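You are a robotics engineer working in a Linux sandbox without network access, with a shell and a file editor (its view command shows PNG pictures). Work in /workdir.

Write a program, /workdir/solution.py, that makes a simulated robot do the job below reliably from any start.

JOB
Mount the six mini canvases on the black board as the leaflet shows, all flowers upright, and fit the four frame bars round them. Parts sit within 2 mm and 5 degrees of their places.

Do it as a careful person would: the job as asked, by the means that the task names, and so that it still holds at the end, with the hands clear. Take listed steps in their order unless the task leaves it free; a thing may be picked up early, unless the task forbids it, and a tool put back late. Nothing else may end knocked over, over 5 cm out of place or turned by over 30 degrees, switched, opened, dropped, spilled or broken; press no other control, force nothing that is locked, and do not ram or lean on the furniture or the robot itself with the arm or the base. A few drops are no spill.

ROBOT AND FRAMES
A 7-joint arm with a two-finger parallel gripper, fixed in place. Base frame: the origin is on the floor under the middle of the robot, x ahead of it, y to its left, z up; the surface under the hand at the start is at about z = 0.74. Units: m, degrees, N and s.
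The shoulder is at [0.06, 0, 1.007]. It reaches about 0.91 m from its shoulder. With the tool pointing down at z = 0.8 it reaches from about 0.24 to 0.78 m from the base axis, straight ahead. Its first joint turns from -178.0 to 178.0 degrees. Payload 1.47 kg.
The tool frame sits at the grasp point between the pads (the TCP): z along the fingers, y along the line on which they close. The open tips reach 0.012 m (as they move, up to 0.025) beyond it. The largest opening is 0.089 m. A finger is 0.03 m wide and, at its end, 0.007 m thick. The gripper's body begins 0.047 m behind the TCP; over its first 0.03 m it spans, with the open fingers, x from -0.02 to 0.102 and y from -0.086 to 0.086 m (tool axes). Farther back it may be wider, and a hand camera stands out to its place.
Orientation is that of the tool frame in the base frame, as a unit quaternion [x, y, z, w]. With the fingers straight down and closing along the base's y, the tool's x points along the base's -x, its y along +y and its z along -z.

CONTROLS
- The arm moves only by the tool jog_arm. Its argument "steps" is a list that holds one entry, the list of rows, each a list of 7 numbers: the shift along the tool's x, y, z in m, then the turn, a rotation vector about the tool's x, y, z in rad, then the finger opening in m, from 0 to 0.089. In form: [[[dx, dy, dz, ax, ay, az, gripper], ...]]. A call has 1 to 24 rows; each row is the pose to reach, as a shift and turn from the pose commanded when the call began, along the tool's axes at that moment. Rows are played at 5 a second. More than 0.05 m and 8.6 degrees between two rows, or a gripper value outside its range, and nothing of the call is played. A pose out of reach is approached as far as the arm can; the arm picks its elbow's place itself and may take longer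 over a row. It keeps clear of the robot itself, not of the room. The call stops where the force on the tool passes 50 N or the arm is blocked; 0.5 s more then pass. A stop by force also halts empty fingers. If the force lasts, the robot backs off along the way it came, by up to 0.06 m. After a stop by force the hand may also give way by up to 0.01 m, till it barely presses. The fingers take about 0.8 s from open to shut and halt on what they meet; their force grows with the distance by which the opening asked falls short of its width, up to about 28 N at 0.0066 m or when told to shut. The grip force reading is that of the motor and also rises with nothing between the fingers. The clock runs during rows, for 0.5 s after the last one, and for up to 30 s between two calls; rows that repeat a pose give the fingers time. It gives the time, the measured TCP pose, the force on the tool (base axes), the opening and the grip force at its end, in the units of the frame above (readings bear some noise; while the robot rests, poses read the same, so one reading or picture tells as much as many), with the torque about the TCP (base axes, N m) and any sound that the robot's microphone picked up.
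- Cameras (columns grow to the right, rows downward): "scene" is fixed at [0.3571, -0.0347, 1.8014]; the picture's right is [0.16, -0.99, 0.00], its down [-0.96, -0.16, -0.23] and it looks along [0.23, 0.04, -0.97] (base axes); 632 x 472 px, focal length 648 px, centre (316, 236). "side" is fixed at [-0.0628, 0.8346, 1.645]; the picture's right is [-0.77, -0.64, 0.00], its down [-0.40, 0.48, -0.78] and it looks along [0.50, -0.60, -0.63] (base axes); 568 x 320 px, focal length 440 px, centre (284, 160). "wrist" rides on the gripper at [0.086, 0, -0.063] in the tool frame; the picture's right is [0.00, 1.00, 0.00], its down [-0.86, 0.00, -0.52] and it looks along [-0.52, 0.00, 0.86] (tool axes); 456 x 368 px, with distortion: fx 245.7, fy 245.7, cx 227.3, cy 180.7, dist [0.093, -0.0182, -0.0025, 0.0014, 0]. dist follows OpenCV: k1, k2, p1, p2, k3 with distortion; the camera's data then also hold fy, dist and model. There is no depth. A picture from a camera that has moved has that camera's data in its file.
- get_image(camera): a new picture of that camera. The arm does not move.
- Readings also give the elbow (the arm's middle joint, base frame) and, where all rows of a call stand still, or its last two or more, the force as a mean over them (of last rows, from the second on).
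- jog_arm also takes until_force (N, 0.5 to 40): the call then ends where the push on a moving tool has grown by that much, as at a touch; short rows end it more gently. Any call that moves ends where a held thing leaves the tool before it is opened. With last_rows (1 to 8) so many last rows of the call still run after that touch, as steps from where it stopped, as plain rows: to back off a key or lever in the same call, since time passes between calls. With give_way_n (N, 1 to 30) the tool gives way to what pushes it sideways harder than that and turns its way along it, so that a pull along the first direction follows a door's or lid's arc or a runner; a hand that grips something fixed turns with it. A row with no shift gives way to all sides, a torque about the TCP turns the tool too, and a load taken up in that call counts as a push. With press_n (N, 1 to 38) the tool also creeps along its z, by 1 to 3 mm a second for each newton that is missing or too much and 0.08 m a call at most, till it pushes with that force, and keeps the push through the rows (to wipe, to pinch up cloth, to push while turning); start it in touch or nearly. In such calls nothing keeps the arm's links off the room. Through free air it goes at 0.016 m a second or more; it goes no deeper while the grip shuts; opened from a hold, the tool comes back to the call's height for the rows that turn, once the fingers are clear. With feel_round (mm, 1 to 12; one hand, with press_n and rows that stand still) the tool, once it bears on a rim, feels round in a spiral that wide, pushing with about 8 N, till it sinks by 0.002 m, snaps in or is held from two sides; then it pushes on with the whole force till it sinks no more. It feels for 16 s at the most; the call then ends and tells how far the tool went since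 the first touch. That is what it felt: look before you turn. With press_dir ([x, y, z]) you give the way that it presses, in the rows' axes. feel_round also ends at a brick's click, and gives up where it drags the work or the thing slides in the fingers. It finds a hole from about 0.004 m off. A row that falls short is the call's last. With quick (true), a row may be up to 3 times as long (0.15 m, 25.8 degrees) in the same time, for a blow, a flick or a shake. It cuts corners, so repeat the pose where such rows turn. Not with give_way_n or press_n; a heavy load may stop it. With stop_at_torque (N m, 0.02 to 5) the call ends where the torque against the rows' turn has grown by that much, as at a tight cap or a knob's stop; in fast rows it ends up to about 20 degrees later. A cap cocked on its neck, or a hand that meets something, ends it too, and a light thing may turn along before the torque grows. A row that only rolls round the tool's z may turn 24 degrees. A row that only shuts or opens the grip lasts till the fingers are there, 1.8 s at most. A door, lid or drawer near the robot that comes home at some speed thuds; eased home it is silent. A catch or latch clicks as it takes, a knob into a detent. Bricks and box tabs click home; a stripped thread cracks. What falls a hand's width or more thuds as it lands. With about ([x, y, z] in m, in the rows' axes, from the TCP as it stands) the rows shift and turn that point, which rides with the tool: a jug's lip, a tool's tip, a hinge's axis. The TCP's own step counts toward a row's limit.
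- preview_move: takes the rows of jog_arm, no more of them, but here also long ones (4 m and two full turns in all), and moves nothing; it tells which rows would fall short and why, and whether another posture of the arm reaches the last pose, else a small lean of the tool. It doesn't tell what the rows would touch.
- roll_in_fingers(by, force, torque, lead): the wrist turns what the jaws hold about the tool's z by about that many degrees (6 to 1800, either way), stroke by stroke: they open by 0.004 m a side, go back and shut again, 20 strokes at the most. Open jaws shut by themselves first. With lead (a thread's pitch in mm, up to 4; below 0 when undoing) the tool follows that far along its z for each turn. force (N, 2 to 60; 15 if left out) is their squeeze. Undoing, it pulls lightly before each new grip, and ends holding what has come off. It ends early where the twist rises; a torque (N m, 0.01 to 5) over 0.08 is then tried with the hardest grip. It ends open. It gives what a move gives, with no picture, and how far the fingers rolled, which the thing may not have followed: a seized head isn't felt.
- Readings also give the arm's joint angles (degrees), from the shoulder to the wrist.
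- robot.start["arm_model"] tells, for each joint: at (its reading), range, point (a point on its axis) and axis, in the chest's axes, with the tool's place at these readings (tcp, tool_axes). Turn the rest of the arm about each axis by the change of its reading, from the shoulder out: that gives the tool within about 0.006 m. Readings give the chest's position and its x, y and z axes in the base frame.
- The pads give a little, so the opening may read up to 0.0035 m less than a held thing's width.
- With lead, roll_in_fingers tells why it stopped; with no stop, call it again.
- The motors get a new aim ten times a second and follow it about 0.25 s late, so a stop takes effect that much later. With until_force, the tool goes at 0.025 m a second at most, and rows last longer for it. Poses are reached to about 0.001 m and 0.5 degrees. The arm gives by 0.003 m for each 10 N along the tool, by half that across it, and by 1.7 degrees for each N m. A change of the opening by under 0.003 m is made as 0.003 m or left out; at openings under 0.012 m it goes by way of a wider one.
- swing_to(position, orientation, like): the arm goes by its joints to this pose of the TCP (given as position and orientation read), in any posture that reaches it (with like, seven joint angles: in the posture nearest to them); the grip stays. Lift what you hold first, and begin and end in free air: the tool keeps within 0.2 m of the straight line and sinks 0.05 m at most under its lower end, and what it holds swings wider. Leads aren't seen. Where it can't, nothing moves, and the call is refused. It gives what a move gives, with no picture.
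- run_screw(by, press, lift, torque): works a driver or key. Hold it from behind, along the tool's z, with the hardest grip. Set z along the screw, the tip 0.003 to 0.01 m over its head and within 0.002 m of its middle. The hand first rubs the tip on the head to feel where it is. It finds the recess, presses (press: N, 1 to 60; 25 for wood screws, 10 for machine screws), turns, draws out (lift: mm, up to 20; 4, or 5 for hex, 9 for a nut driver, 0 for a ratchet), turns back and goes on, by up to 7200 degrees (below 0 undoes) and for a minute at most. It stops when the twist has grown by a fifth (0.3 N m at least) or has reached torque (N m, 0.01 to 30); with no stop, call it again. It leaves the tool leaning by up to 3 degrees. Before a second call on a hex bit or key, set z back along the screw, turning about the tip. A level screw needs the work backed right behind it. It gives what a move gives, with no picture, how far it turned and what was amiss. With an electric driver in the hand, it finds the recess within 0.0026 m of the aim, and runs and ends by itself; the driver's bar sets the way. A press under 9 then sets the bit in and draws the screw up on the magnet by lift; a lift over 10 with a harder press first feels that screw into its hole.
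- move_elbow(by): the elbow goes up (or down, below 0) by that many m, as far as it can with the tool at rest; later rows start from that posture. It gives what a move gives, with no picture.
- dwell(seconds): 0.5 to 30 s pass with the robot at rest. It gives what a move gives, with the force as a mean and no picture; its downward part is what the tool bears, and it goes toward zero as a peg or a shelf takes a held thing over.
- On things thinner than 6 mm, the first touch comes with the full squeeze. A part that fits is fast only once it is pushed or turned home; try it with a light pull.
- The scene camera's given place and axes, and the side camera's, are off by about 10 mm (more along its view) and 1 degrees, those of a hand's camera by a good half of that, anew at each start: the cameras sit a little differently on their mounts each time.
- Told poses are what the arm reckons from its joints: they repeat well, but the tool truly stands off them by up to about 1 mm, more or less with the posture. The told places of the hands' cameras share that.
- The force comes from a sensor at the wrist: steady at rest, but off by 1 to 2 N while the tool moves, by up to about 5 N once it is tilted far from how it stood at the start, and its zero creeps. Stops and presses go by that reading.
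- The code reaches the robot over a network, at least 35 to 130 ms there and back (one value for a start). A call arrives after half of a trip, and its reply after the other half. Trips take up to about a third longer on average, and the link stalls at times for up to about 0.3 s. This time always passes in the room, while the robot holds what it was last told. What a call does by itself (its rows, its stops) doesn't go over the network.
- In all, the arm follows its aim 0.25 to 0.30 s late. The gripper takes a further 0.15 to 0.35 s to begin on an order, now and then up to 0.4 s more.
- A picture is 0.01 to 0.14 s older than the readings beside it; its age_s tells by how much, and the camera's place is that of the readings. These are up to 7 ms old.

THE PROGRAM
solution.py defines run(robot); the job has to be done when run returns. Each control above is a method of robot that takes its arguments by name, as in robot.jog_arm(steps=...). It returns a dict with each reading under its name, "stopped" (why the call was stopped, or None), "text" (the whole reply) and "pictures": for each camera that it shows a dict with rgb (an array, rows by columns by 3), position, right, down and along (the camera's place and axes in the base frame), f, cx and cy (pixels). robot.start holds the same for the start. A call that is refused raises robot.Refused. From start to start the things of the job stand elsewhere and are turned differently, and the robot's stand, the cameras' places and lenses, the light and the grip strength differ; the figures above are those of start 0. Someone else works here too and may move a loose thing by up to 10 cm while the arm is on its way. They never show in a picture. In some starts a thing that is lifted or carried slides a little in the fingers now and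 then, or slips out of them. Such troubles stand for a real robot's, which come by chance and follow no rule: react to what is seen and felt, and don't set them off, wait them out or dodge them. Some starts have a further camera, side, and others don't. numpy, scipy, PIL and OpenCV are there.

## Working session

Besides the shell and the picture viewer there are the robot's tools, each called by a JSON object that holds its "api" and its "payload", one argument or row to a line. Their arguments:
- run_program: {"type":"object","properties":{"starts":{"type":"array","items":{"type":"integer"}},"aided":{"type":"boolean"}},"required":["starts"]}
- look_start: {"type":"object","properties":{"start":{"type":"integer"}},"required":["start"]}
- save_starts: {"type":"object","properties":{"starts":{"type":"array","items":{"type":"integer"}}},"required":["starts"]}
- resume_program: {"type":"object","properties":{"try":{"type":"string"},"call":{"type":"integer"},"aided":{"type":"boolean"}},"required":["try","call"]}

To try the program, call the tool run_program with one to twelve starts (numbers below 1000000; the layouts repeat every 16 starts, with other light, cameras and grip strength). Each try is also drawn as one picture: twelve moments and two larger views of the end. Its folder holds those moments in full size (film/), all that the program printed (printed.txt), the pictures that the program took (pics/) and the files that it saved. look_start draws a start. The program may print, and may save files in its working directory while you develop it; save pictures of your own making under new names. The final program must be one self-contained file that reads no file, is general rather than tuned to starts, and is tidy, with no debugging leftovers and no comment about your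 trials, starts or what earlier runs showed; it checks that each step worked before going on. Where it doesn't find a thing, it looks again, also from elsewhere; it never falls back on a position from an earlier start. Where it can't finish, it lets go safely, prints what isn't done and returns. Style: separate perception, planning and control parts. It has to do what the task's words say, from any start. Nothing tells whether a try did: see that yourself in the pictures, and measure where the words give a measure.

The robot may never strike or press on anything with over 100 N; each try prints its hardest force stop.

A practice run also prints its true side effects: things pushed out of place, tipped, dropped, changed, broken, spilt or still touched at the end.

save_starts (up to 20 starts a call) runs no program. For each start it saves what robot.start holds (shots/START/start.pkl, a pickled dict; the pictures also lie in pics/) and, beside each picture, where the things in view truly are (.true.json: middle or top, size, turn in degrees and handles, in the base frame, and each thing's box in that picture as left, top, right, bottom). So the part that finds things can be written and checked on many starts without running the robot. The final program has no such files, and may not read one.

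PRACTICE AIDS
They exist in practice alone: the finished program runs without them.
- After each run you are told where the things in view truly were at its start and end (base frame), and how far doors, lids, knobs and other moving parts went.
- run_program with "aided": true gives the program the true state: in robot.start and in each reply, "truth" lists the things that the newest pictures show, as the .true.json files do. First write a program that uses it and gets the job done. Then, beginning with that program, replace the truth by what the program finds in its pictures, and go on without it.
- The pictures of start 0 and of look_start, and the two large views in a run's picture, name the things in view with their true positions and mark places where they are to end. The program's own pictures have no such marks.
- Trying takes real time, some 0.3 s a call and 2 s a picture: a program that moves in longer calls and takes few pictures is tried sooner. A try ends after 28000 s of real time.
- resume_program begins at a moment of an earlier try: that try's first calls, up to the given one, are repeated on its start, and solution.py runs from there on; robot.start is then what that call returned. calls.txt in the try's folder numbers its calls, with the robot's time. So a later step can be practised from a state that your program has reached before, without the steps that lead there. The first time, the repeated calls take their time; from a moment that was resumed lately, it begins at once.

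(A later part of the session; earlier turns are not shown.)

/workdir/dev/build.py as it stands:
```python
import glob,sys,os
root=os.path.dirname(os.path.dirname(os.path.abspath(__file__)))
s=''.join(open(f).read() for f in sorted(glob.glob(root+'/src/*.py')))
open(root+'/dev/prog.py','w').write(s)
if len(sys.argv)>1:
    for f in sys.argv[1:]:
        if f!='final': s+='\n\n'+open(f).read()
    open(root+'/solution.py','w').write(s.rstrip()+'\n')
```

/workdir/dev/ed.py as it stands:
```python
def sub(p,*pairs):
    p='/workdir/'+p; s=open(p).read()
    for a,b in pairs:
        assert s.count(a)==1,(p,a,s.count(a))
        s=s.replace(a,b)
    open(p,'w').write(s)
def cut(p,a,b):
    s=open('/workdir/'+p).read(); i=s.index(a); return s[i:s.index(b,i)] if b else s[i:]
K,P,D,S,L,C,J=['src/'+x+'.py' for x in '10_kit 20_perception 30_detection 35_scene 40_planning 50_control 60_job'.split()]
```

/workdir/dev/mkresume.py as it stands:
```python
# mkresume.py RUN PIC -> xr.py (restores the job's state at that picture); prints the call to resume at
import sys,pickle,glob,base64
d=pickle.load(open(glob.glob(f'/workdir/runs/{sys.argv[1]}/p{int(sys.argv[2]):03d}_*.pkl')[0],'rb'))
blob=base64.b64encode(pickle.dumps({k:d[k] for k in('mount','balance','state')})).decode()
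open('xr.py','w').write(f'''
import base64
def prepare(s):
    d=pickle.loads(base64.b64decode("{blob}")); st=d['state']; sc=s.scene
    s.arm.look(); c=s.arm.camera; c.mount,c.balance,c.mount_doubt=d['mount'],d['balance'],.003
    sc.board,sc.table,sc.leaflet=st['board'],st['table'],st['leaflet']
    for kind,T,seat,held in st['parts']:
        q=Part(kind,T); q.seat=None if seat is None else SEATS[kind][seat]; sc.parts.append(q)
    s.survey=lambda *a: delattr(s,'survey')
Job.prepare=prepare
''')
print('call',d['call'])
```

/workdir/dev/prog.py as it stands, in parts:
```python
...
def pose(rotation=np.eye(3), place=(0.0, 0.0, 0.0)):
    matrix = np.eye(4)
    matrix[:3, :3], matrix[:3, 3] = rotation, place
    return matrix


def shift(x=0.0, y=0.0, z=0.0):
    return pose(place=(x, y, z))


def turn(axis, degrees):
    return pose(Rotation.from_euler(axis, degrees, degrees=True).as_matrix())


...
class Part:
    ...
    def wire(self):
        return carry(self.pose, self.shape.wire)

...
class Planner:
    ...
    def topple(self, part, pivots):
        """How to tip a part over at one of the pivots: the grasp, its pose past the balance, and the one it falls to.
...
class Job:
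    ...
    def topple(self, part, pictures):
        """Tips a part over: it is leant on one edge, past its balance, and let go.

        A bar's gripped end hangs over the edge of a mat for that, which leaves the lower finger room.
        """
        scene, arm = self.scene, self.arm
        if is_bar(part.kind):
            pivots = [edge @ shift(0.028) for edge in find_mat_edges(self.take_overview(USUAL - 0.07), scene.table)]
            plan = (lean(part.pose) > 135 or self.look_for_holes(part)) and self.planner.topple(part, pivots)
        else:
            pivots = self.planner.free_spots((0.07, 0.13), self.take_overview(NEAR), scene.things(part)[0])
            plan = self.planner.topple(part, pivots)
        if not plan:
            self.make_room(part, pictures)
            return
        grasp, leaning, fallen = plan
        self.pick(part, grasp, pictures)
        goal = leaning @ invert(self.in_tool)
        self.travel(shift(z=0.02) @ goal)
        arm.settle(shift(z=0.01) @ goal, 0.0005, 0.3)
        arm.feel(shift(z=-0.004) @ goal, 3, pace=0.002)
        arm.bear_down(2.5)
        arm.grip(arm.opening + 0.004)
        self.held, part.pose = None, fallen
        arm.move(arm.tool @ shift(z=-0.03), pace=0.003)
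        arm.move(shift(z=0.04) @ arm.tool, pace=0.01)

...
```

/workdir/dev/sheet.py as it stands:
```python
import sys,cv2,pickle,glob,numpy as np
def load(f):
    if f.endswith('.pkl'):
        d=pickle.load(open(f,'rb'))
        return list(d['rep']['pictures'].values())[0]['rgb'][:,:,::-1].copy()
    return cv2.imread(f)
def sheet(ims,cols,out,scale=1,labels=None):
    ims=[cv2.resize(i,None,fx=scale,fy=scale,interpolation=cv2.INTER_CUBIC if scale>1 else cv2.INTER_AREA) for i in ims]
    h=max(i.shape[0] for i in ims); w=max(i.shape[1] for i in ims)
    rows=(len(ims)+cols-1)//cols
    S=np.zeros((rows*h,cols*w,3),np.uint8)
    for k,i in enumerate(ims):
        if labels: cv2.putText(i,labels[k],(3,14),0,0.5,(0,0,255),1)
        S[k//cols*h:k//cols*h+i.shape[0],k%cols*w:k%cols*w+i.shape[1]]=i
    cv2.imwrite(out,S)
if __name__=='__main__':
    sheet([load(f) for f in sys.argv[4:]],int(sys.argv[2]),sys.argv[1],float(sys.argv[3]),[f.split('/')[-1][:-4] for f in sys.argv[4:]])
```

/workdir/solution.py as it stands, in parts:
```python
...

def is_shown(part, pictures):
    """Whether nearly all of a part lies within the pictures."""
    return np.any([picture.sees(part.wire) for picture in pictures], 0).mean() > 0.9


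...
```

```bash
cd /workdir; grep "^topple\|^pick\|TROUBLE topple\|TROUBLE insert\|TROUBLE park\|^park\|^push\|^survey\|STOOD\|^  -> [a-z]*(\|confirm" runs/033_start3/log.txt | grep -v " open " | cut -c1-125 | head -100
```

```text
survey call 21 pic 8
  -> (513.1 -44.6 753.4 y-163.4 t0.2) leaflet (800.4 -41.0 739.2 y-89.5 t0.0) 
  -> blue(655.5 239.9 751.8 y-89.9 t0.8) s0.95 [ 0.5 -0.1 -1.2  0.1  0.8]
  -> teal(546.7 141.2 751.3 y105.7 t0.8) s0.99 [-0.3  0.2 -1.7 -0.3  0.8]
  -> green(655.1 320.0 752.1 y-92.0 t0.6) s0.92 [ 0.1  0.  -0.9  0.   0.6]
pick call 95 pic 44 green
  -> pink(707.5 142.8 752.4 y-163.2 t9.0) s0.95 [ 0.5 -0.2  0.4 -0.2  1. ]
pick call 131 pic 54 pink
STOOD pink (388.4 -282.1 764.8 y-57.8 t90.2)
  -> blue(655.3 239.9 752.4 y-89.8 t0.8) s0.97 [ 0.3 -0.1 -0.6  0.2  0.8]
pick call 170 pic 64 blue
STOOD blue (388.2 282.1 774.9 y-54.0 t90.3)
  -> pink(388.2 -282.1 764.3 y158.8 t89.8) s1.00 [ 0.2 -0.1 -0.7 13.8 -0.2]
topple call 193 pic 67 pink
park call 225 pic 83 pink
pick call 225 pic 83 pink
  -> pink(388.0 -282.9 764.6 y-66.4 t89.9) s0.94 [ 0.   0.1 -0.4 59.6 -0.1]
topple call 247 pic 86 pink
park call 279 pic 102 pink
pick call 279 pic 102 pink
  -> pink(388.2 -282.3 764.2 y135.6 t89.5) s0.90 [ 0.2 -0.3 -0.8 -8.4 -0.5]
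topple call 298 pic 105 pink
park call 330 pic 121 pink
pick call 330 pic 121 pink
  -> pink(359.8 -180.2 766.7 y-84.2 t90.9) s0.96 [   1.8   -0.2    1.7 -147.2    0.9]
topple call 350 pic 124 pink
park call 382 pic 140 pink
pick call 382 pic 140 pink
  -> pink(357.0 -181.5 764.5 y-32.9 t89.3) s0.95 [ 0.   0.5 -0.5 -5.9 -0.7]
topple call 400 pic 143 pink
park call 432 pic 159 pink
pick call 432 pic 159 pink
  -> pink(391.5 -283.2 768.8 y-35.4 t90.0) s0.96 [ 2.5 -1.2  3.8 90.6  0. ]
topple call 457 pic 162 pink
park call 489 pic 178 pink
pick call 489 pic 178 pink
  -> pink(356.4 -181.9 764.5 y-117.8 t89.8) s0.90 [ 0.4  0.1 -0.5 -0.8 -0.2]
topple call 515 pic 183 pink
park call 547 pic 199 pink
pick call 547 pic 199 pink
  -> pink(318.9 164.8 764.2 y-120.6 t89.9) s0.91 [-0.1 -0.2 -0.8 32.4 -0.1]
topple call 569 pic 204 pink
pick call 583 pic 211 pink
  -> pink(377.5 286.1 755.9 y113.3 t13.0) s0.96 [ 0.5  0.1 -0.1  0.3 -0. ]
pick call 613 pic 214 pink
  TROUBLE insert a move ended early (stopped in row 8: the held thing left the tool)
  -> pink(558.5 0.1 768.6 y-125.8 t18.4) s0.96 [ 0.5  0.1 -0.4  0.2 -0.6]
   confirm pink False
pick call 636 pic 217 pink
  TROUBLE insert a move ended early (stopped in row 13: the held thing left the tool)
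  -> pink(563.7 14.8 764.6 y-163.5 t0.7) s0.91 [-0.3 -0.2 -0.4 -0.5  0.7]
   confirm pink True [ 0.5 -0.   0.5] [-0.7 -0.1 -0.1] [-0.3 -0.2 -0.4 -0.5  0.6]
  -> blue(424.8 299.2 746.4 y-51.9 t179.8) s1.00 [-0.2  0.2 -0.6  0.1 -0.2]
topple call 659 pic 222 blue
park call 691 pic 238 blue
pick call 691 pic 238 blue
  -> blue(355.2 -258.5 746.4 y-35.9 t179.4) s0.92 [ 0.2  0.5 -0.6  0.1 -0.6]
topple call 711 pic 241 blue
pick call 725 pic 248 blue
  -> blue(408.8 255.7 746.4 y-143.3 t0.2) s0.88 [-0.2 -0.3 -0.6 -0.3  0.2]
pick call 752 pic 251 blue
   confirm blue True [-0.2 -0.7  1.7] [ 0.1 -0.   0. ] [-0.7  0.   0.3  0.3  0.1]
   confirm pink True [ 0.4 -0.4  0.2] [-1.  -0.6 -0.1] [ 0.1  0.4 -0.9  0.2  1.2]
   confirm blue True [-0.2 -0.1  0.7] [ 0.3 -0.3  0.2] [-0.1 -0.3 -0.5  0.5  0.4]
```

```bash
cd /workdir/dev; grep -n "stand failed" -B4 ../runs/033_start3/log.txt | cut -c1-150; python3 - <<'E'
from ed import *
sub(J,('''            plan = self.planner.topple(part, pivots)
''','''            own_spot = [shift(*part.pose[:2, 3], part.wire[:, 2].min()) @ turn('z', yaw) for yaw in (0, 45, 90, 135)]
            plan = self.planner.topple(part, pivots) or self.planner.topple(part, own_spot)
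'''))
E
python3 mkresume.py 033_start3 65; python3 build.py hook.py xr.py;  awk 'length>120 {print FILENAME": "FNR}' ../src/*
```

```text
29-  -> green(655.0 320.0 752.2 y-92.0 t0.5) s0.92 [-0.   0.  -0.8  0.   0.5] open 85.5 w 69.9 pitch 58 cost 0.0 j [ -27.   65.   53.   94.   21.   32
30-set_down call 110 pic 45
31-   stop 111 stopped in row 24: the held thing left the tool; the commanded pose is now the measured on [433.9 141.  820. ] [-0.6  0.1 -0.3]
32-  TROUBLE set_down a move ended early (stopped in row 24: the held thing left the tool)
33:stand failed a move ended early (stopped in row 24: the held thing left the tool)
call 191
```

{"api": "resume_program", "payload": {
  "try": "033_start3",
  "call": 191,
  "aided": true
}}

```text
start 3: the program ran to its end; ended at 1234 s after 593 calls; force stops 0; side effects: none; picture: runs/034_start3/film.png
truly, at the start (base frame, m): backing board middle [0.513, -0.045, 0.753], turned 17.0 degrees; blue mini canvas middle [0.655, 0.24, 0.753], turned -90.0 degrees; teal mini canvas middle [0.547, 0.141, 0.753], turned 106.0 degrees; green mini canvas middle [0.655, 0.32, 0.753], turned -92.0 degrees; yellow mini canvas middle [0.555, 0.24, 0.753], turned -90.0 degrees; orange mini canvas middle [0.537, 0.325, 0.753], turned -149.0 degrees; pink mini canvas middle [0.707, 0.143, 0.752], turned -163.0 degrees; long frame bar middle [0.602, -0.246, 0.761], turned 173.0 degrees; short frame bar middle [0.596, -0.296, 0.761], turned 173.0 degrees; long frame bar middle [0.59, -0.346, 0.761], turned -7.0 degrees; short frame bar middle [0.628, -0.409, 0.761], turned 11.0 degrees; yellow towel middle [0.585, 0.486, 0.762], its own corners [[0.529, 0.53, 0.741], [0.491, 0.446, 0.768], [0.517, 0.419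, 0.741], [0.725, 0.424, 0.743]], 28% lying open; mini canvas board middle [0.605, 0.24, 0.743], turned -90.0 degrees
truly, at the end (base frame, m): backing board middle [0.513, -0.045, 0.753], turned 17.0 degrees; blue mini canvas middle [0.589, -0.067, 0.765], turned -163.0 degrees; teal mini canvas middle [0.525, -0.086, 0.765], turned -163.0 degrees; green mini canvas middle [0.463, -0.105, 0.765], turned -163.0 degrees; yellow mini canvas middle [0.438, -0.023, 0.765], turned -163.0 degrees; orange mini canvas middle [0.501, -0.004, 0.765], turned -164.0 degrees; pink mini canvas middle [0.564, 0.015, 0.765], turned -164.0 degrees; long frame bar middle [0.541, -0.139, 0.769], turned -163.0 degrees; short frame bar middle [0.62, -0.013, 0.769], turned -73.0 degrees; long frame bar middle [0.485, 0.049, 0.769], turned 17.0 degrees; short frame bar middle [0.407, -0.077, 0.769], turned 107.0 degrees; frame bar board middle [0.593, -0.321, 0.743], turned -97.0 degrees; float frame leaflet middle [0.89, -0.039, 0.873], turned -89.0 degrees; mini canvas board middle [0.605, 0.24, 0.743], turned -90.0 degrees
Trying again: a move ended early (stopped in row 3: the held thing left the tool).
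Trying again: the short frame bar is no longer where it was.
Trying again: a move ended early (stopped in row 5: the held thing left the tool).
Done: the six canvases and the four frame bars sit in their places.
pics 140 cpu 108
```

```bash
cd /workdir/dev; python3 - <<'E'
from ed import *
bar='# '+'='*86+'\n'
sub(S,('def is_shown(part, pictures):',bar+'# Perception: keeping track of the scene\n'+bar+'\ndef is_shown(part, pictures):'))
E
python3 build.py final; cd ..; awk 'length>120 {print FILENAME": "FNR}' solution.py; python3 -B -c "import solution"; grep -n "open(\|truth\|pickle\|DBG\|TODO" solution.py; grep -n "^# [A-Z]" solution.py | cut -c1-130; grep -n -B3 "^# ====" solution.py | grep -c . ; sed -n '/^def run/,$p' solution.py; cp solution.py dev/final_v2.py; md5sum solution.py
```

```text
18:# Geometry
206:# The kit and the hand
209:# A paint is a hue, its tolerance, and the saturations at which a colour fails and passes as it.
210:# They hold once a picture is balanced so that the table top has TABLE_COLOUR.
230:# The leaflet's order, and the places on the board (origin: the middle of its top; y: up the picture).
231:# A canvas has its origin in its middle and y towards the blossom; a bar has y towards its outer face.
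357:# Perception: pictures and edge fitting
636:# Perception: finding things
985:# Perception: keeping track of the scene
1117:# Planning
1438:# Control
1527:# The job
55
def run(robot):
    job = Job(robot)
    try:
        job.prepare()
        job.survey()
        job.complete(COLOURS)
        job.complete(KINDS)
        print('Done: the six canvases and the four frame bars sit in their places.')
    except Exception as trouble:
        missing = [part_name(kind) for kind in KINDS for _ in job.scene.free_seats(kind)]
        print(f'Stopped: {trouble}. Not done: {", ".join(missing) or "the last check"}.')
        with contextlib.suppress(Trouble):
            job.free_hand()
072d1bb4090f4e0d87e557c085bc646d  solution.py
```

{"api": "run_program", "payload": {
  "starts": [300,301,302,303,304,305,306,307]
}}

```text
start 300: the program ran to its end; ended at 1246 s after 770 calls; force stops 0; side effects: none; picture: runs/035_start300/film.png
truly, at the start (base frame, m): backing board middle [0.642, -0.051, 0.753], turned -96.0 degrees; blue mini canvas middle [0.664, 0.243, 0.753], turned -91.0 degrees; teal mini canvas middle [0.531, 0.165, 0.753], turned 168.0 degrees; green mini canvas middle [0.665, 0.323, 0.753], turned -93.0 degrees; yellow mini canvas middle [0.516, 0.247, 0.753], turned 84.0 degrees; orange mini canvas middle [0.538, 0.327, 0.753], turned 100.0 degrees; pink mini canvas middle [0.659, 0.132, 0.753], turned -180.0 degrees; long frame bar middle [0.5, -0.218, 0.761], turned -1.0 degrees; short frame bar middle [0.568, -0.257, 0.761], turned 179.0 degrees; long frame bar middle [0.606, -0.328, 0.761], turned 2.0 degrees; short frame bar middle [0.608, -0.378, 0.761], turned 2.0 degrees; mini canvas board middle [0.614, 0.243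, 0.743], turned -91.0 degrees; frame bar board middle [0.605, -0.303, 0.743], turned -88.0 degrees
truly, at the end (base frame, m): backing board middle [0.642, -0.05, 0.753], turned -96.0 degrees; blue mini canvas middle [0.691, 0.011, 0.765], turned -96.0 degrees; teal mini canvas middle [0.684, -0.054, 0.765], turned -96.0 degrees; green mini canvas middle [0.677, -0.12, 0.765], turned -96.0 degrees; yellow mini canvas middle [0.592, -0.111, 0.765], turned -96.0 degrees; orange mini canvas middle [0.599, -0.045, 0.765], turned -96.0 degrees; pink mini canvas middle [0.605, 0.02, 0.765], turned -96.0 degrees; long frame bar middle [0.544, -0.04, 0.769], turned 84.0 degrees; short frame bar middle [0.63, -0.161, 0.769], turned 174.0 degrees; long frame bar middle [0.74, -0.06, 0.769], turned -96.0 degrees; short frame bar middle [0.653, 0.06, 0.769], turned -6.0 degrees; frame bar board middle [0.605, -0.303, 0.743], turned -88.0 degrees; float frame leaflet middle [0.882, -0.07, 0.873], turned -90.0 degrees; mini canvas board middle [0.614, 0.243, 0.743], turned -91.0 degrees
Trying again: a move ended early (stopped in row 7: the held thing left the tool).
Trying again: a move ended early (stopped in row 7: the held thing left the tool).
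Trying again: something is in the way of the fingers at the short frame bar.
Trying again: something is in the way of the fingers at the short frame bar.
Trying again: something is in the way of the fingers at the short frame bar.
Trying again: the fingers did not close on the short frame bar.
Trying again: the short frame bar did not come to rest over its place.
Done: the six canvases and the four frame bars sit in their places.

start 301: the program ran to its end; ended at 2032 s after 885 calls; force stops 0; side effects: none; picture: runs/035_start301/film.png
truly, at the start (base frame, m): backing board middle [0.624, 0.013, 0.753], turned -86.0 degrees; blue mini canvas middle [0.655, 0.29, 0.753], turned -90.0 degrees; teal mini canvas middle [0.626, 0.213, 0.753], turned -92.0 degrees; green mini canvas middle [0.655, 0.37, 0.753], turned -92.0 degrees; yellow mini canvas middle [0.556, 0.312, 0.753], turned -9.0 degrees; orange mini canvas middle [0.464, 0.371, 0.747], turned -16.0 degrees; pink mini canvas middle [0.712, 0.204, 0.752], turned -172.0 degrees; long frame bar middle [0.615, -0.162, 0.761], turned 177.0 degrees; short frame bar middle [0.612, -0.212, 0.761], turned 177.0 degrees; long frame bar middle [0.61, -0.262, 0.761], turned -3.0 degrees; short frame bar middle [0.615, -0.359, 0.755], turned 178.0 degrees; frame bar board middle [0.611, -0.237, 0.743], turned -93.0 degrees
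truly, at the end (base frame, m): backing board middle [0.624, 0.013, 0.753], turned -86.0 degrees; blue mini canvas middle [0.662, 0.082, 0.765], turned -86.0 degrees; teal mini canvas middle [0.666, 0.016, 0.765], turned -85.0 degrees; green mini canvas middle [0.671, -0.05, 0.765], turned -86.0 degrees; yellow mini canvas middle [0.585, -0.056, 0.765], turned -86.0 degrees; orange mini canvas middle [0.58, 0.01, 0.765], turned -86.0 degrees; pink mini canvas middle [0.577, 0.076, 0.765], turned -86.0 degrees; long frame bar middle [0.526, 0.006, 0.769], turned 94.0 degrees; short frame bar middle [0.63, -0.116, 0.757], turned -177.0 degrees; long frame bar middle [0.722, 0.02, 0.769], turned -86.0 degrees; short frame bar middle [0.615, -0.359, 0.755], turned 178.0 degrees; mini canvas board middle [0.605, 0.29, 0.743], turned -90.0 degrees; yellow towel middle [0.585, 0.536, 0.762], its own corners [[0.529, 0.581, 0.741], [0.491, 0.496, 0.768], [0.517, 0.469, 0.741], [0.724, 0.474, 0.743]], 28% lying open
Trying again: a move ended early (stopped in row 6: the held thing left the tool).
Trying again: the short frame bar cannot be taken as it lies.
Trying again: the short frame bar cannot be taken as it lies.
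Trying again: the short frame bar cannot be taken as it lies.
Trying again: the short frame bar cannot be taken as it lies.
Trying again: the short frame bar cannot be taken as it lies.
Trying again: the short frame bar cannot be taken as it lies.
Trying again: the short frame bar cannot be taken as it lies.
Trying again: the short frame bar cannot be taken as it lies.
Trying again: the short frame bar cannot be taken as it lies.
Trying again: the short frame bar cannot be taken as it lies.
Trying again: the short frame bar cannot be taken as it lies.
Trying again: the short frame bar cannot be taken as it lies.
Trying again: the short frame bar cannot be taken as it lies.
Trying again: the short frame bar cannot be taken as it lies.
Trying again: the short frame bar cannot be taken as it lies.
Trying again: the short frame bar cannot be taken as it lies.
Trying again: the short frame bar cannot be taken as it lies.
Trying again: the short frame bar cannot be taken as it lies.
Trying again: the short frame bar cannot be taken as it lies.
Trying again: the short frame bar cannot be taken as it lies.
Trying again: the short frame bar cannot be taken as it lies.
Trying again: the short frame bar cannot be taken as it lies.
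Trying again: the short frame bar cannot be taken as it lies.
Stopped: the attempts are used up. Not done: short frame bar, short frame bar.

start 302: the program ran to its end; ended at 651 s after 453 calls; force stops 0; side effects: none; picture: runs/035_start302/film.png
truly, at the start (base frame, m): backing board middle [0.582, 0.101, 0.753], turned 168.0 degrees; blue mini canvas middle [0.708, 0.383, 0.753], turned -90.0 degrees; teal mini canvas middle [0.577, 0.296, 0.753], turned -83.0 degrees; green mini canvas middle [0.708, 0.463, 0.753], turned -92.0 degrees; yellow mini canvas middle [0.608, 0.383, 0.753], turned -90.0 degrees; orange mini canvas middle [0.572, 0.467, 0.753], turned -22.0 degrees; pink mini canvas middle [0.709, 0.303, 0.753], turned 92.0 degrees; long frame bar middle [0.646, -0.08, 0.761], turned -177.0 degrees; short frame bar middle [0.668, -0.129, 0.761], turned 7.0 degrees; long frame bar middle [0.651, -0.18, 0.761], turned 3.0 degrees; short frame bar middle [0.654, -0.23, 0.761], turned 3.0 degrees; red painting t-shirt middle [0.606, -0.428, 0.775], its own corners (two of the hem, then the upper outer ends) [[0.546, -0.453, 0.741], [0.597, -0.406, 0.741], [0.712, -0.439, 0.741], [0.631, -0.468, 0.741]], the middle of its top edge [0.622, -0.45, 0.817], 17% lying open; frame bar board middle [0.65, -0.155, 0.743], turned -87.0 degrees
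truly, at the end (base frame, m): backing board middle [0.582, 0.101, 0.753], turned 168.0 degrees; blue mini canvas middle [0.526, 0.156, 0.765], turned -12.0 degrees; teal mini canvas middle [0.59, 0.142, 0.765], turned -11.0 degrees; green mini canvas middle [0.655, 0.129, 0.765], turned -11.0 degrees; yellow mini canvas middle [0.638, 0.045, 0.765], turned -12.0 degrees; orange mini canvas middle [0.573, 0.059, 0.765], turned -12.0 degrees; pink mini canvas middle [0.508, 0.072, 0.765], turned -11.0 degrees; long frame bar middle [0.562, 0.004, 0.769], turned 168.0 degrees; short frame bar middle [0.473, 0.124, 0.769], turned 79.0 degrees; long frame bar middle [0.602, 0.197, 0.769], turned -12.0 degrees; short frame bar middle [0.691, 0.077, 0.769], turned -102.0 degrees; frame bar board middle [0.65, -0.155, 0.743], turned -87.0 degrees; float frame leaflet middle [0.94, 0.109, 0.873], turned -91.0 degrees; mini canvas board middle [0.658, 0.383, 0.743], turned -90.0 degrees
Trying again: a move ended early (stopped in row 23: the held thing left the tool).
Trying again: something is in the way of the fingers at the yellow canvas.
Trying again: a move ended early (stopped in row 3: the held thing left the tool).
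Done: the six canvases and the four frame bars sit in their places.

start 303: the program ran to its end; ended at 750 s after 539 calls; force stops 0; side effects: none; picture: runs/035_start303/film.png
truly, at the start (base frame, m): backing board middle [0.575, 0.002, 0.753], turned 15.0 degrees; blue mini canvas middle [0.655, 0.29, 0.753], turned -90.0 degrees; teal mini canvas middle [0.555, 0.21, 0.753], turned 92.0 degrees; green mini canvas middle [0.655, 0.37, 0.753], turned -92.0 degrees; yellow mini canvas middle [0.555, 0.29, 0.753], turned -90.0 degrees; orange mini canvas middle [0.468, 0.378, 0.75], turned -27.0 degrees; pink mini canvas middle [0.655, 0.21, 0.753], turned 92.0 degrees; long frame bar middle [0.615, -0.175, 0.761], turned -180.0 degrees; short frame bar middle [0.615, -0.225, 0.761], turned -180.0 degrees; long frame bar middle [0.615, -0.275, 0.761], turned 0.0 degrees; short frame bar middle [0.622, -0.355, 0.76], turned -166.0 degrees; frame bar board middle [0.615, -0.25, 0.743], turned -90.0 degrees; red painting t-shirt middle [0.556, -0.528, 0.775], its own corners (two of the hem, then the upper outer ends) [[0.497, -0.553, 0.741], [0.547, -0.506, 0.741], [0.662, -0.539, 0.741], [0.581, -0.568, 0.741]], the middle of its top edge [0.572, -0.55, 0.817], 17% lying open
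truly, at the end (base frame, m): backing board middle [0.575, 0.001, 0.753], turned 15.0 degrees; blue mini canvas middle [0.649, -0.023, 0.765], turned -165.0 degrees; teal mini canvas middle [0.586, -0.04, 0.765], turned -165.0 degrees; green mini canvas middle [0.522, -0.056, 0.765], turned -165.0 degrees; yellow mini canvas middle [0.5, 0.027, 0.765], turned -166.0 degrees; orange mini canvas middle [0.564, 0.043, 0.765], turned -165.0 degrees; pink mini canvas middle [0.628, 0.06, 0.765], turned -165.0 degrees; long frame bar middle [0.599, -0.094, 0.769], turned -166.0 degrees; short frame bar middle [0.467, -0.026, 0.769], turned 105.0 degrees; long frame bar middle [0.55, 0.097, 0.769], turned 15.0 degrees; short frame bar middle [0.682, 0.03, 0.769], turned -75.0 degrees; frame bar board middle [0.615, -0.25, 0.743], turned -90.0 degrees; float frame leaflet middle [0.88, 0.007, 0.873], turned -94.0 degrees; mini canvas board middle [0.605, 0.29, 0.743], turned -90.0 degrees
Trying again: the yellow canvas does not go home.
Done: the six canvases and the four frame bars sit in their places.

start 304: the program ran to its end; ended at 683 s after 480 calls; force stops 0; side effects: none; picture: runs/035_start304/film.png
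truly, at the start (base frame, m): backing board middle [0.604, 0.009, 0.753], turned -176.0 degrees; blue mini canvas middle [0.66, 0.301, 0.753], turned -88.0 degrees; teal mini canvas middle [0.516, 0.218, 0.753], turned -87.0 degrees; green mini canvas middle [0.657, 0.381, 0.753], turned -90.0 degrees; yellow mini canvas middle [0.551, 0.297, 0.753], turned -112.0 degrees; orange mini canvas middle [0.557, 0.378, 0.753], turned 90.0 degrees; pink mini canvas middle [0.699, 0.209, 0.753], turned -156.0 degrees; long frame bar middle [0.575, -0.179, 0.761], turned -176.0 degrees; short frame bar middle [0.606, -0.21, 0.761], turned -177.0 degrees; long frame bar middle [0.608, -0.26, 0.761], turned 3.0 degrees; short frame bar middle [0.593, -0.343, 0.76], turned -161.0 degrees; frame bar board middle [0.607, -0.235, 0.743], turned -87.0 degrees; mini canvas board middle [0.61, 0.299, 0.743], turned -88.0 degrees
truly, at the end (base frame, m): backing board middle [0.604, 0.01, 0.753], turned -176.0 degrees; blue mini canvas middle [0.673, -0.028, 0.765], turned -176.0 degrees; teal mini canvas middle [0.608, -0.033, 0.765], turned -176.0 degrees; green mini canvas middle [0.542, -0.038, 0.765], turned -176.0 degrees; yellow mini canvas middle [0.535, 0.048, 0.765], turned -176.0 degrees; orange mini canvas middle [0.601, 0.052, 0.765], turned -176.0 degrees; pink mini canvas middle [0.667, 0.058, 0.765], turned -176.0 degrees; long frame bar middle [0.611, -0.088, 0.769], turned -176.0 degrees; short frame bar middle [0.493, 0.001, 0.769], turned 94.0 degrees; long frame bar middle [0.597, 0.107, 0.769], turned 4.0 degrees; short frame bar middle [0.715, 0.017, 0.769], turned -86.0 degrees; frame bar board middle [0.607, -0.235, 0.743], turned -87.0 degrees; float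 frame leaflet middle [0.882, 0.054, 0.873], turned -91.0 degrees; mini canvas board middle [0.61, 0.299, 0.743], turned -88.0 degrees
Trying again: a move ended early (stopped in row 6: the held thing left the tool).
Done: the six canvases and the four frame bars sit in their places.

start 305: the program ran to its end; ended at 576 s after 410 calls; force stops 0; side effects: none; picture: runs/035_start305/film.png
truly, at the start (base frame, m): backing board middle [0.578, -0.009, 0.753], turned -170.0 degrees; blue mini canvas middle [0.669, 0.285, 0.753], turned -93.0 degrees; teal mini canvas middle [0.557, 0.184, 0.753], turned 63.0 degrees; green mini canvas middle [0.673, 0.365, 0.753], turned -95.0 degrees; yellow mini canvas middle [0.462, 0.299, 0.747], turned -103.0 degrees; orange mini canvas middle [0.573, 0.37, 0.753], turned 85.0 degrees; pink mini canvas middle [0.692, 0.199, 0.753], turned 116.0 degrees; long frame bar middle [0.542, -0.189, 0.761], turned 177.0 degrees; short frame bar middle [0.61, -0.233, 0.761], turned 179.0 degrees; long frame bar middle [0.609, -0.283, 0.761], turned -1.0 degrees; short frame bar middle [0.58, -0.327, 0.761], turned -179.0 degrees; mini canvas board middle [0.619, 0.288, 0.743], turned -93.0 degrees; yellow towel middle [0.585, 0.536, 0.762], its own corners [[0.529, 0.581, 0.741], [0.491, 0.496, 0.768], [0.517, 0.469, 0.741], [0.724, 0.474, 0.743]], 28% lying open
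truly, at the end (base frame, m): backing board middle [0.579, -0.009, 0.753], turned -170.0 degrees; blue mini canvas middle [0.651, -0.04, 0.765], turned -170.0 degrees; teal mini canvas middle [0.586, -0.051, 0.765], turned -170.0 degrees; green mini canvas middle [0.521, -0.062, 0.765], turned -171.0 degrees; yellow mini canvas middle [0.506, 0.023, 0.765], turned -170.0 degrees; orange mini canvas middle [0.572, 0.034, 0.765], turned -171.0 degrees; pink mini canvas middle [0.637, 0.045, 0.765], turned -170.0 degrees; long frame bar middle [0.595, -0.105, 0.769], turned -171.0 degrees; short frame bar middle [0.469, -0.027, 0.769], turned 99.0 degrees; long frame bar middle [0.563, 0.088, 0.769], turned 9.0 degrees; short frame bar middle [0.688, 0.009, 0.769], turned -81.0 degrees; frame bar board middle [0.609, -0.258, 0.743], turned -91.0 degrees; float frame leaflet middle [0.877, 0.003, 0.873], turned -86.0 degrees; mini canvas board middle [0.619, 0.288, 0.743], turned -93.0 degrees
Done: the six canvases and the four frame bars sit in their places.

start 306: the program ran to its end; ended at 626 s after 394 calls; force stops 0; side effects: none; picture: runs/035_start306/film.png
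truly, at the start (base frame, m): backing board middle [0.619, -0.007, 0.753], turned -91.0 degrees; blue mini canvas middle [0.657, 0.28, 0.753], turned -88.0 degrees; teal mini canvas middle [0.559, 0.197, 0.753], turned 94.0 degrees; green mini canvas middle [0.654, 0.36, 0.753], turned -90.0 degrees; yellow mini canvas middle [0.557, 0.277, 0.753], turned -88.0 degrees; orange mini canvas middle [0.481, 0.353, 0.751], turned -60.0 degrees; pink mini canvas middle [0.659, 0.2, 0.753], turned 94.0 degrees; long frame bar middle [0.597, -0.186, 0.761], turned -179.0 degrees; short frame bar middle [0.597, -0.236, 0.761], turned -179.0 degrees; long frame bar middle [0.598, -0.286, 0.761], turned 1.0 degrees; short frame bar middle [0.599, -0.336, 0.761], turned 1.0 degrees; frame bar board middle [0.598, -0.261, 0.743], turned -89.0 degrees
truly, at the end (base frame, m): backing board middle [0.618, -0.006, 0.753], turned -91.0 degrees; blue mini canvas middle [0.663, 0.058, 0.765], turned -91.0 degrees; teal mini canvas middle [0.661, -0.007, 0.765], turned -91.0 degrees; green mini canvas middle [0.66, -0.073, 0.765], turned -91.0 degrees; yellow mini canvas middle [0.574, -0.072, 0.765], turned -92.0 degrees; orange mini canvas middle [0.576, -0.005, 0.765], turned -91.0 degrees; pink mini canvas middle [0.576, 0.061, 0.765], turned -91.0 degrees; long frame bar middle [0.52, -0.005, 0.769], turned 89.0 degrees; short frame bar middle [0.617, -0.118, 0.769], turned 179.0 degrees; long frame bar middle [0.716, -0.008, 0.769], turned -91.0 degrees; short frame bar middle [0.62, 0.104, 0.769], turned -1.0 degrees; frame bar board middle [0.598, -0.261, 0.743], turned -89.0 degrees; float frame leaflet middle [0.871, -0.005, 0.873], turned -93.0 degrees; mini canvas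 board middle [0.607, 0.279, 0.743], turned -88.0 degrees
Trying again: the short frame bar is no longer where it was.
Done: the six canvases and the four frame bars sit in their places.

start 307: the program ran to its end; ended at 624 s after 442 calls; force stops 0; side effects: none; picture: runs/035_start307/film.png
truly, at the start (base frame, m): backing board middle [0.513, -0.045, 0.753], turned 17.0 degrees; blue mini canvas middle [0.655, 0.24, 0.753], turned -90.0 degrees; teal mini canvas middle [0.547, 0.141, 0.753], turned 106.0 degrees; green mini canvas middle [0.655, 0.32, 0.753], turned -92.0 degrees; yellow mini canvas middle [0.555, 0.24, 0.753], turned -90.0 degrees; orange mini canvas middle [0.537, 0.325, 0.753], turned -149.0 degrees; pink mini canvas middle [0.707, 0.143, 0.752], turned -163.0 degrees; long frame bar middle [0.602, -0.246, 0.761], turned 173.0 degrees; short frame bar middle [0.596, -0.296, 0.761], turned 173.0 degrees; long frame bar middle [0.59, -0.345, 0.761], turned -7.0 degrees; short frame bar middle [0.628, -0.409, 0.761], turned 11.0 degrees; frame bar board middle [0.593, -0.321, 0.743], turned -97.0 degrees; red painting t-shirt middle [0.556, -0.578, 0.775], its own corners (two of the hem, then the upper outer ends) [[0.497, -0.603, 0.741], [0.547, -0.556, 0.741], [0.662, -0.589, 0.741], [0.581, -0.618, 0.741]], the middle of its top edge [0.572, -0.6, 0.817], 17% lying open
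truly, at the end (base frame, m): backing board middle [0.513, -0.042, 0.753], turned 16.0 degrees; blue mini canvas middle [0.588, -0.065, 0.765], turned -164.0 degrees; teal mini canvas middle [0.525, -0.084, 0.765], turned -164.0 degrees; green mini canvas middle [0.461, -0.102, 0.765], turned -164.0 degrees; yellow mini canvas middle [0.438, -0.019, 0.765], turned -164.0 degrees; orange mini canvas middle [0.501, -0.001, 0.765], turned -164.0 degrees; pink mini canvas middle [0.565, 0.017, 0.765], turned -164.0 degrees; long frame bar middle [0.54, -0.137, 0.769], turned -164.0 degrees; short frame bar middle [0.406, -0.073, 0.769], turned 106.0 degrees; long frame bar middle [0.486, 0.052, 0.769], turned 16.0 degrees; short frame bar middle [0.62, -0.013, 0.769], turned -74.0 degrees; frame bar board middle [0.593, -0.321, 0.743], turned -97.0 degrees; float frame leaflet middle [0.89, -0.039, 0.873], turned -89.0 degrees; mini canvas board middle [0.605, 0.24, 0.743], turned -90.0 degrees
Done: the six canvases and the four frame bars sit in their places.
```

```bash
cd /workdir/dev; P=../runs/035_start301/pics; ls $P/*_wrist.png | wc -l; python3 sheet.py ../view/a.png 4 1 $(ls $P/*_wrist.png | sort -V | sed -n '72,83p')
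```

```text
328
```

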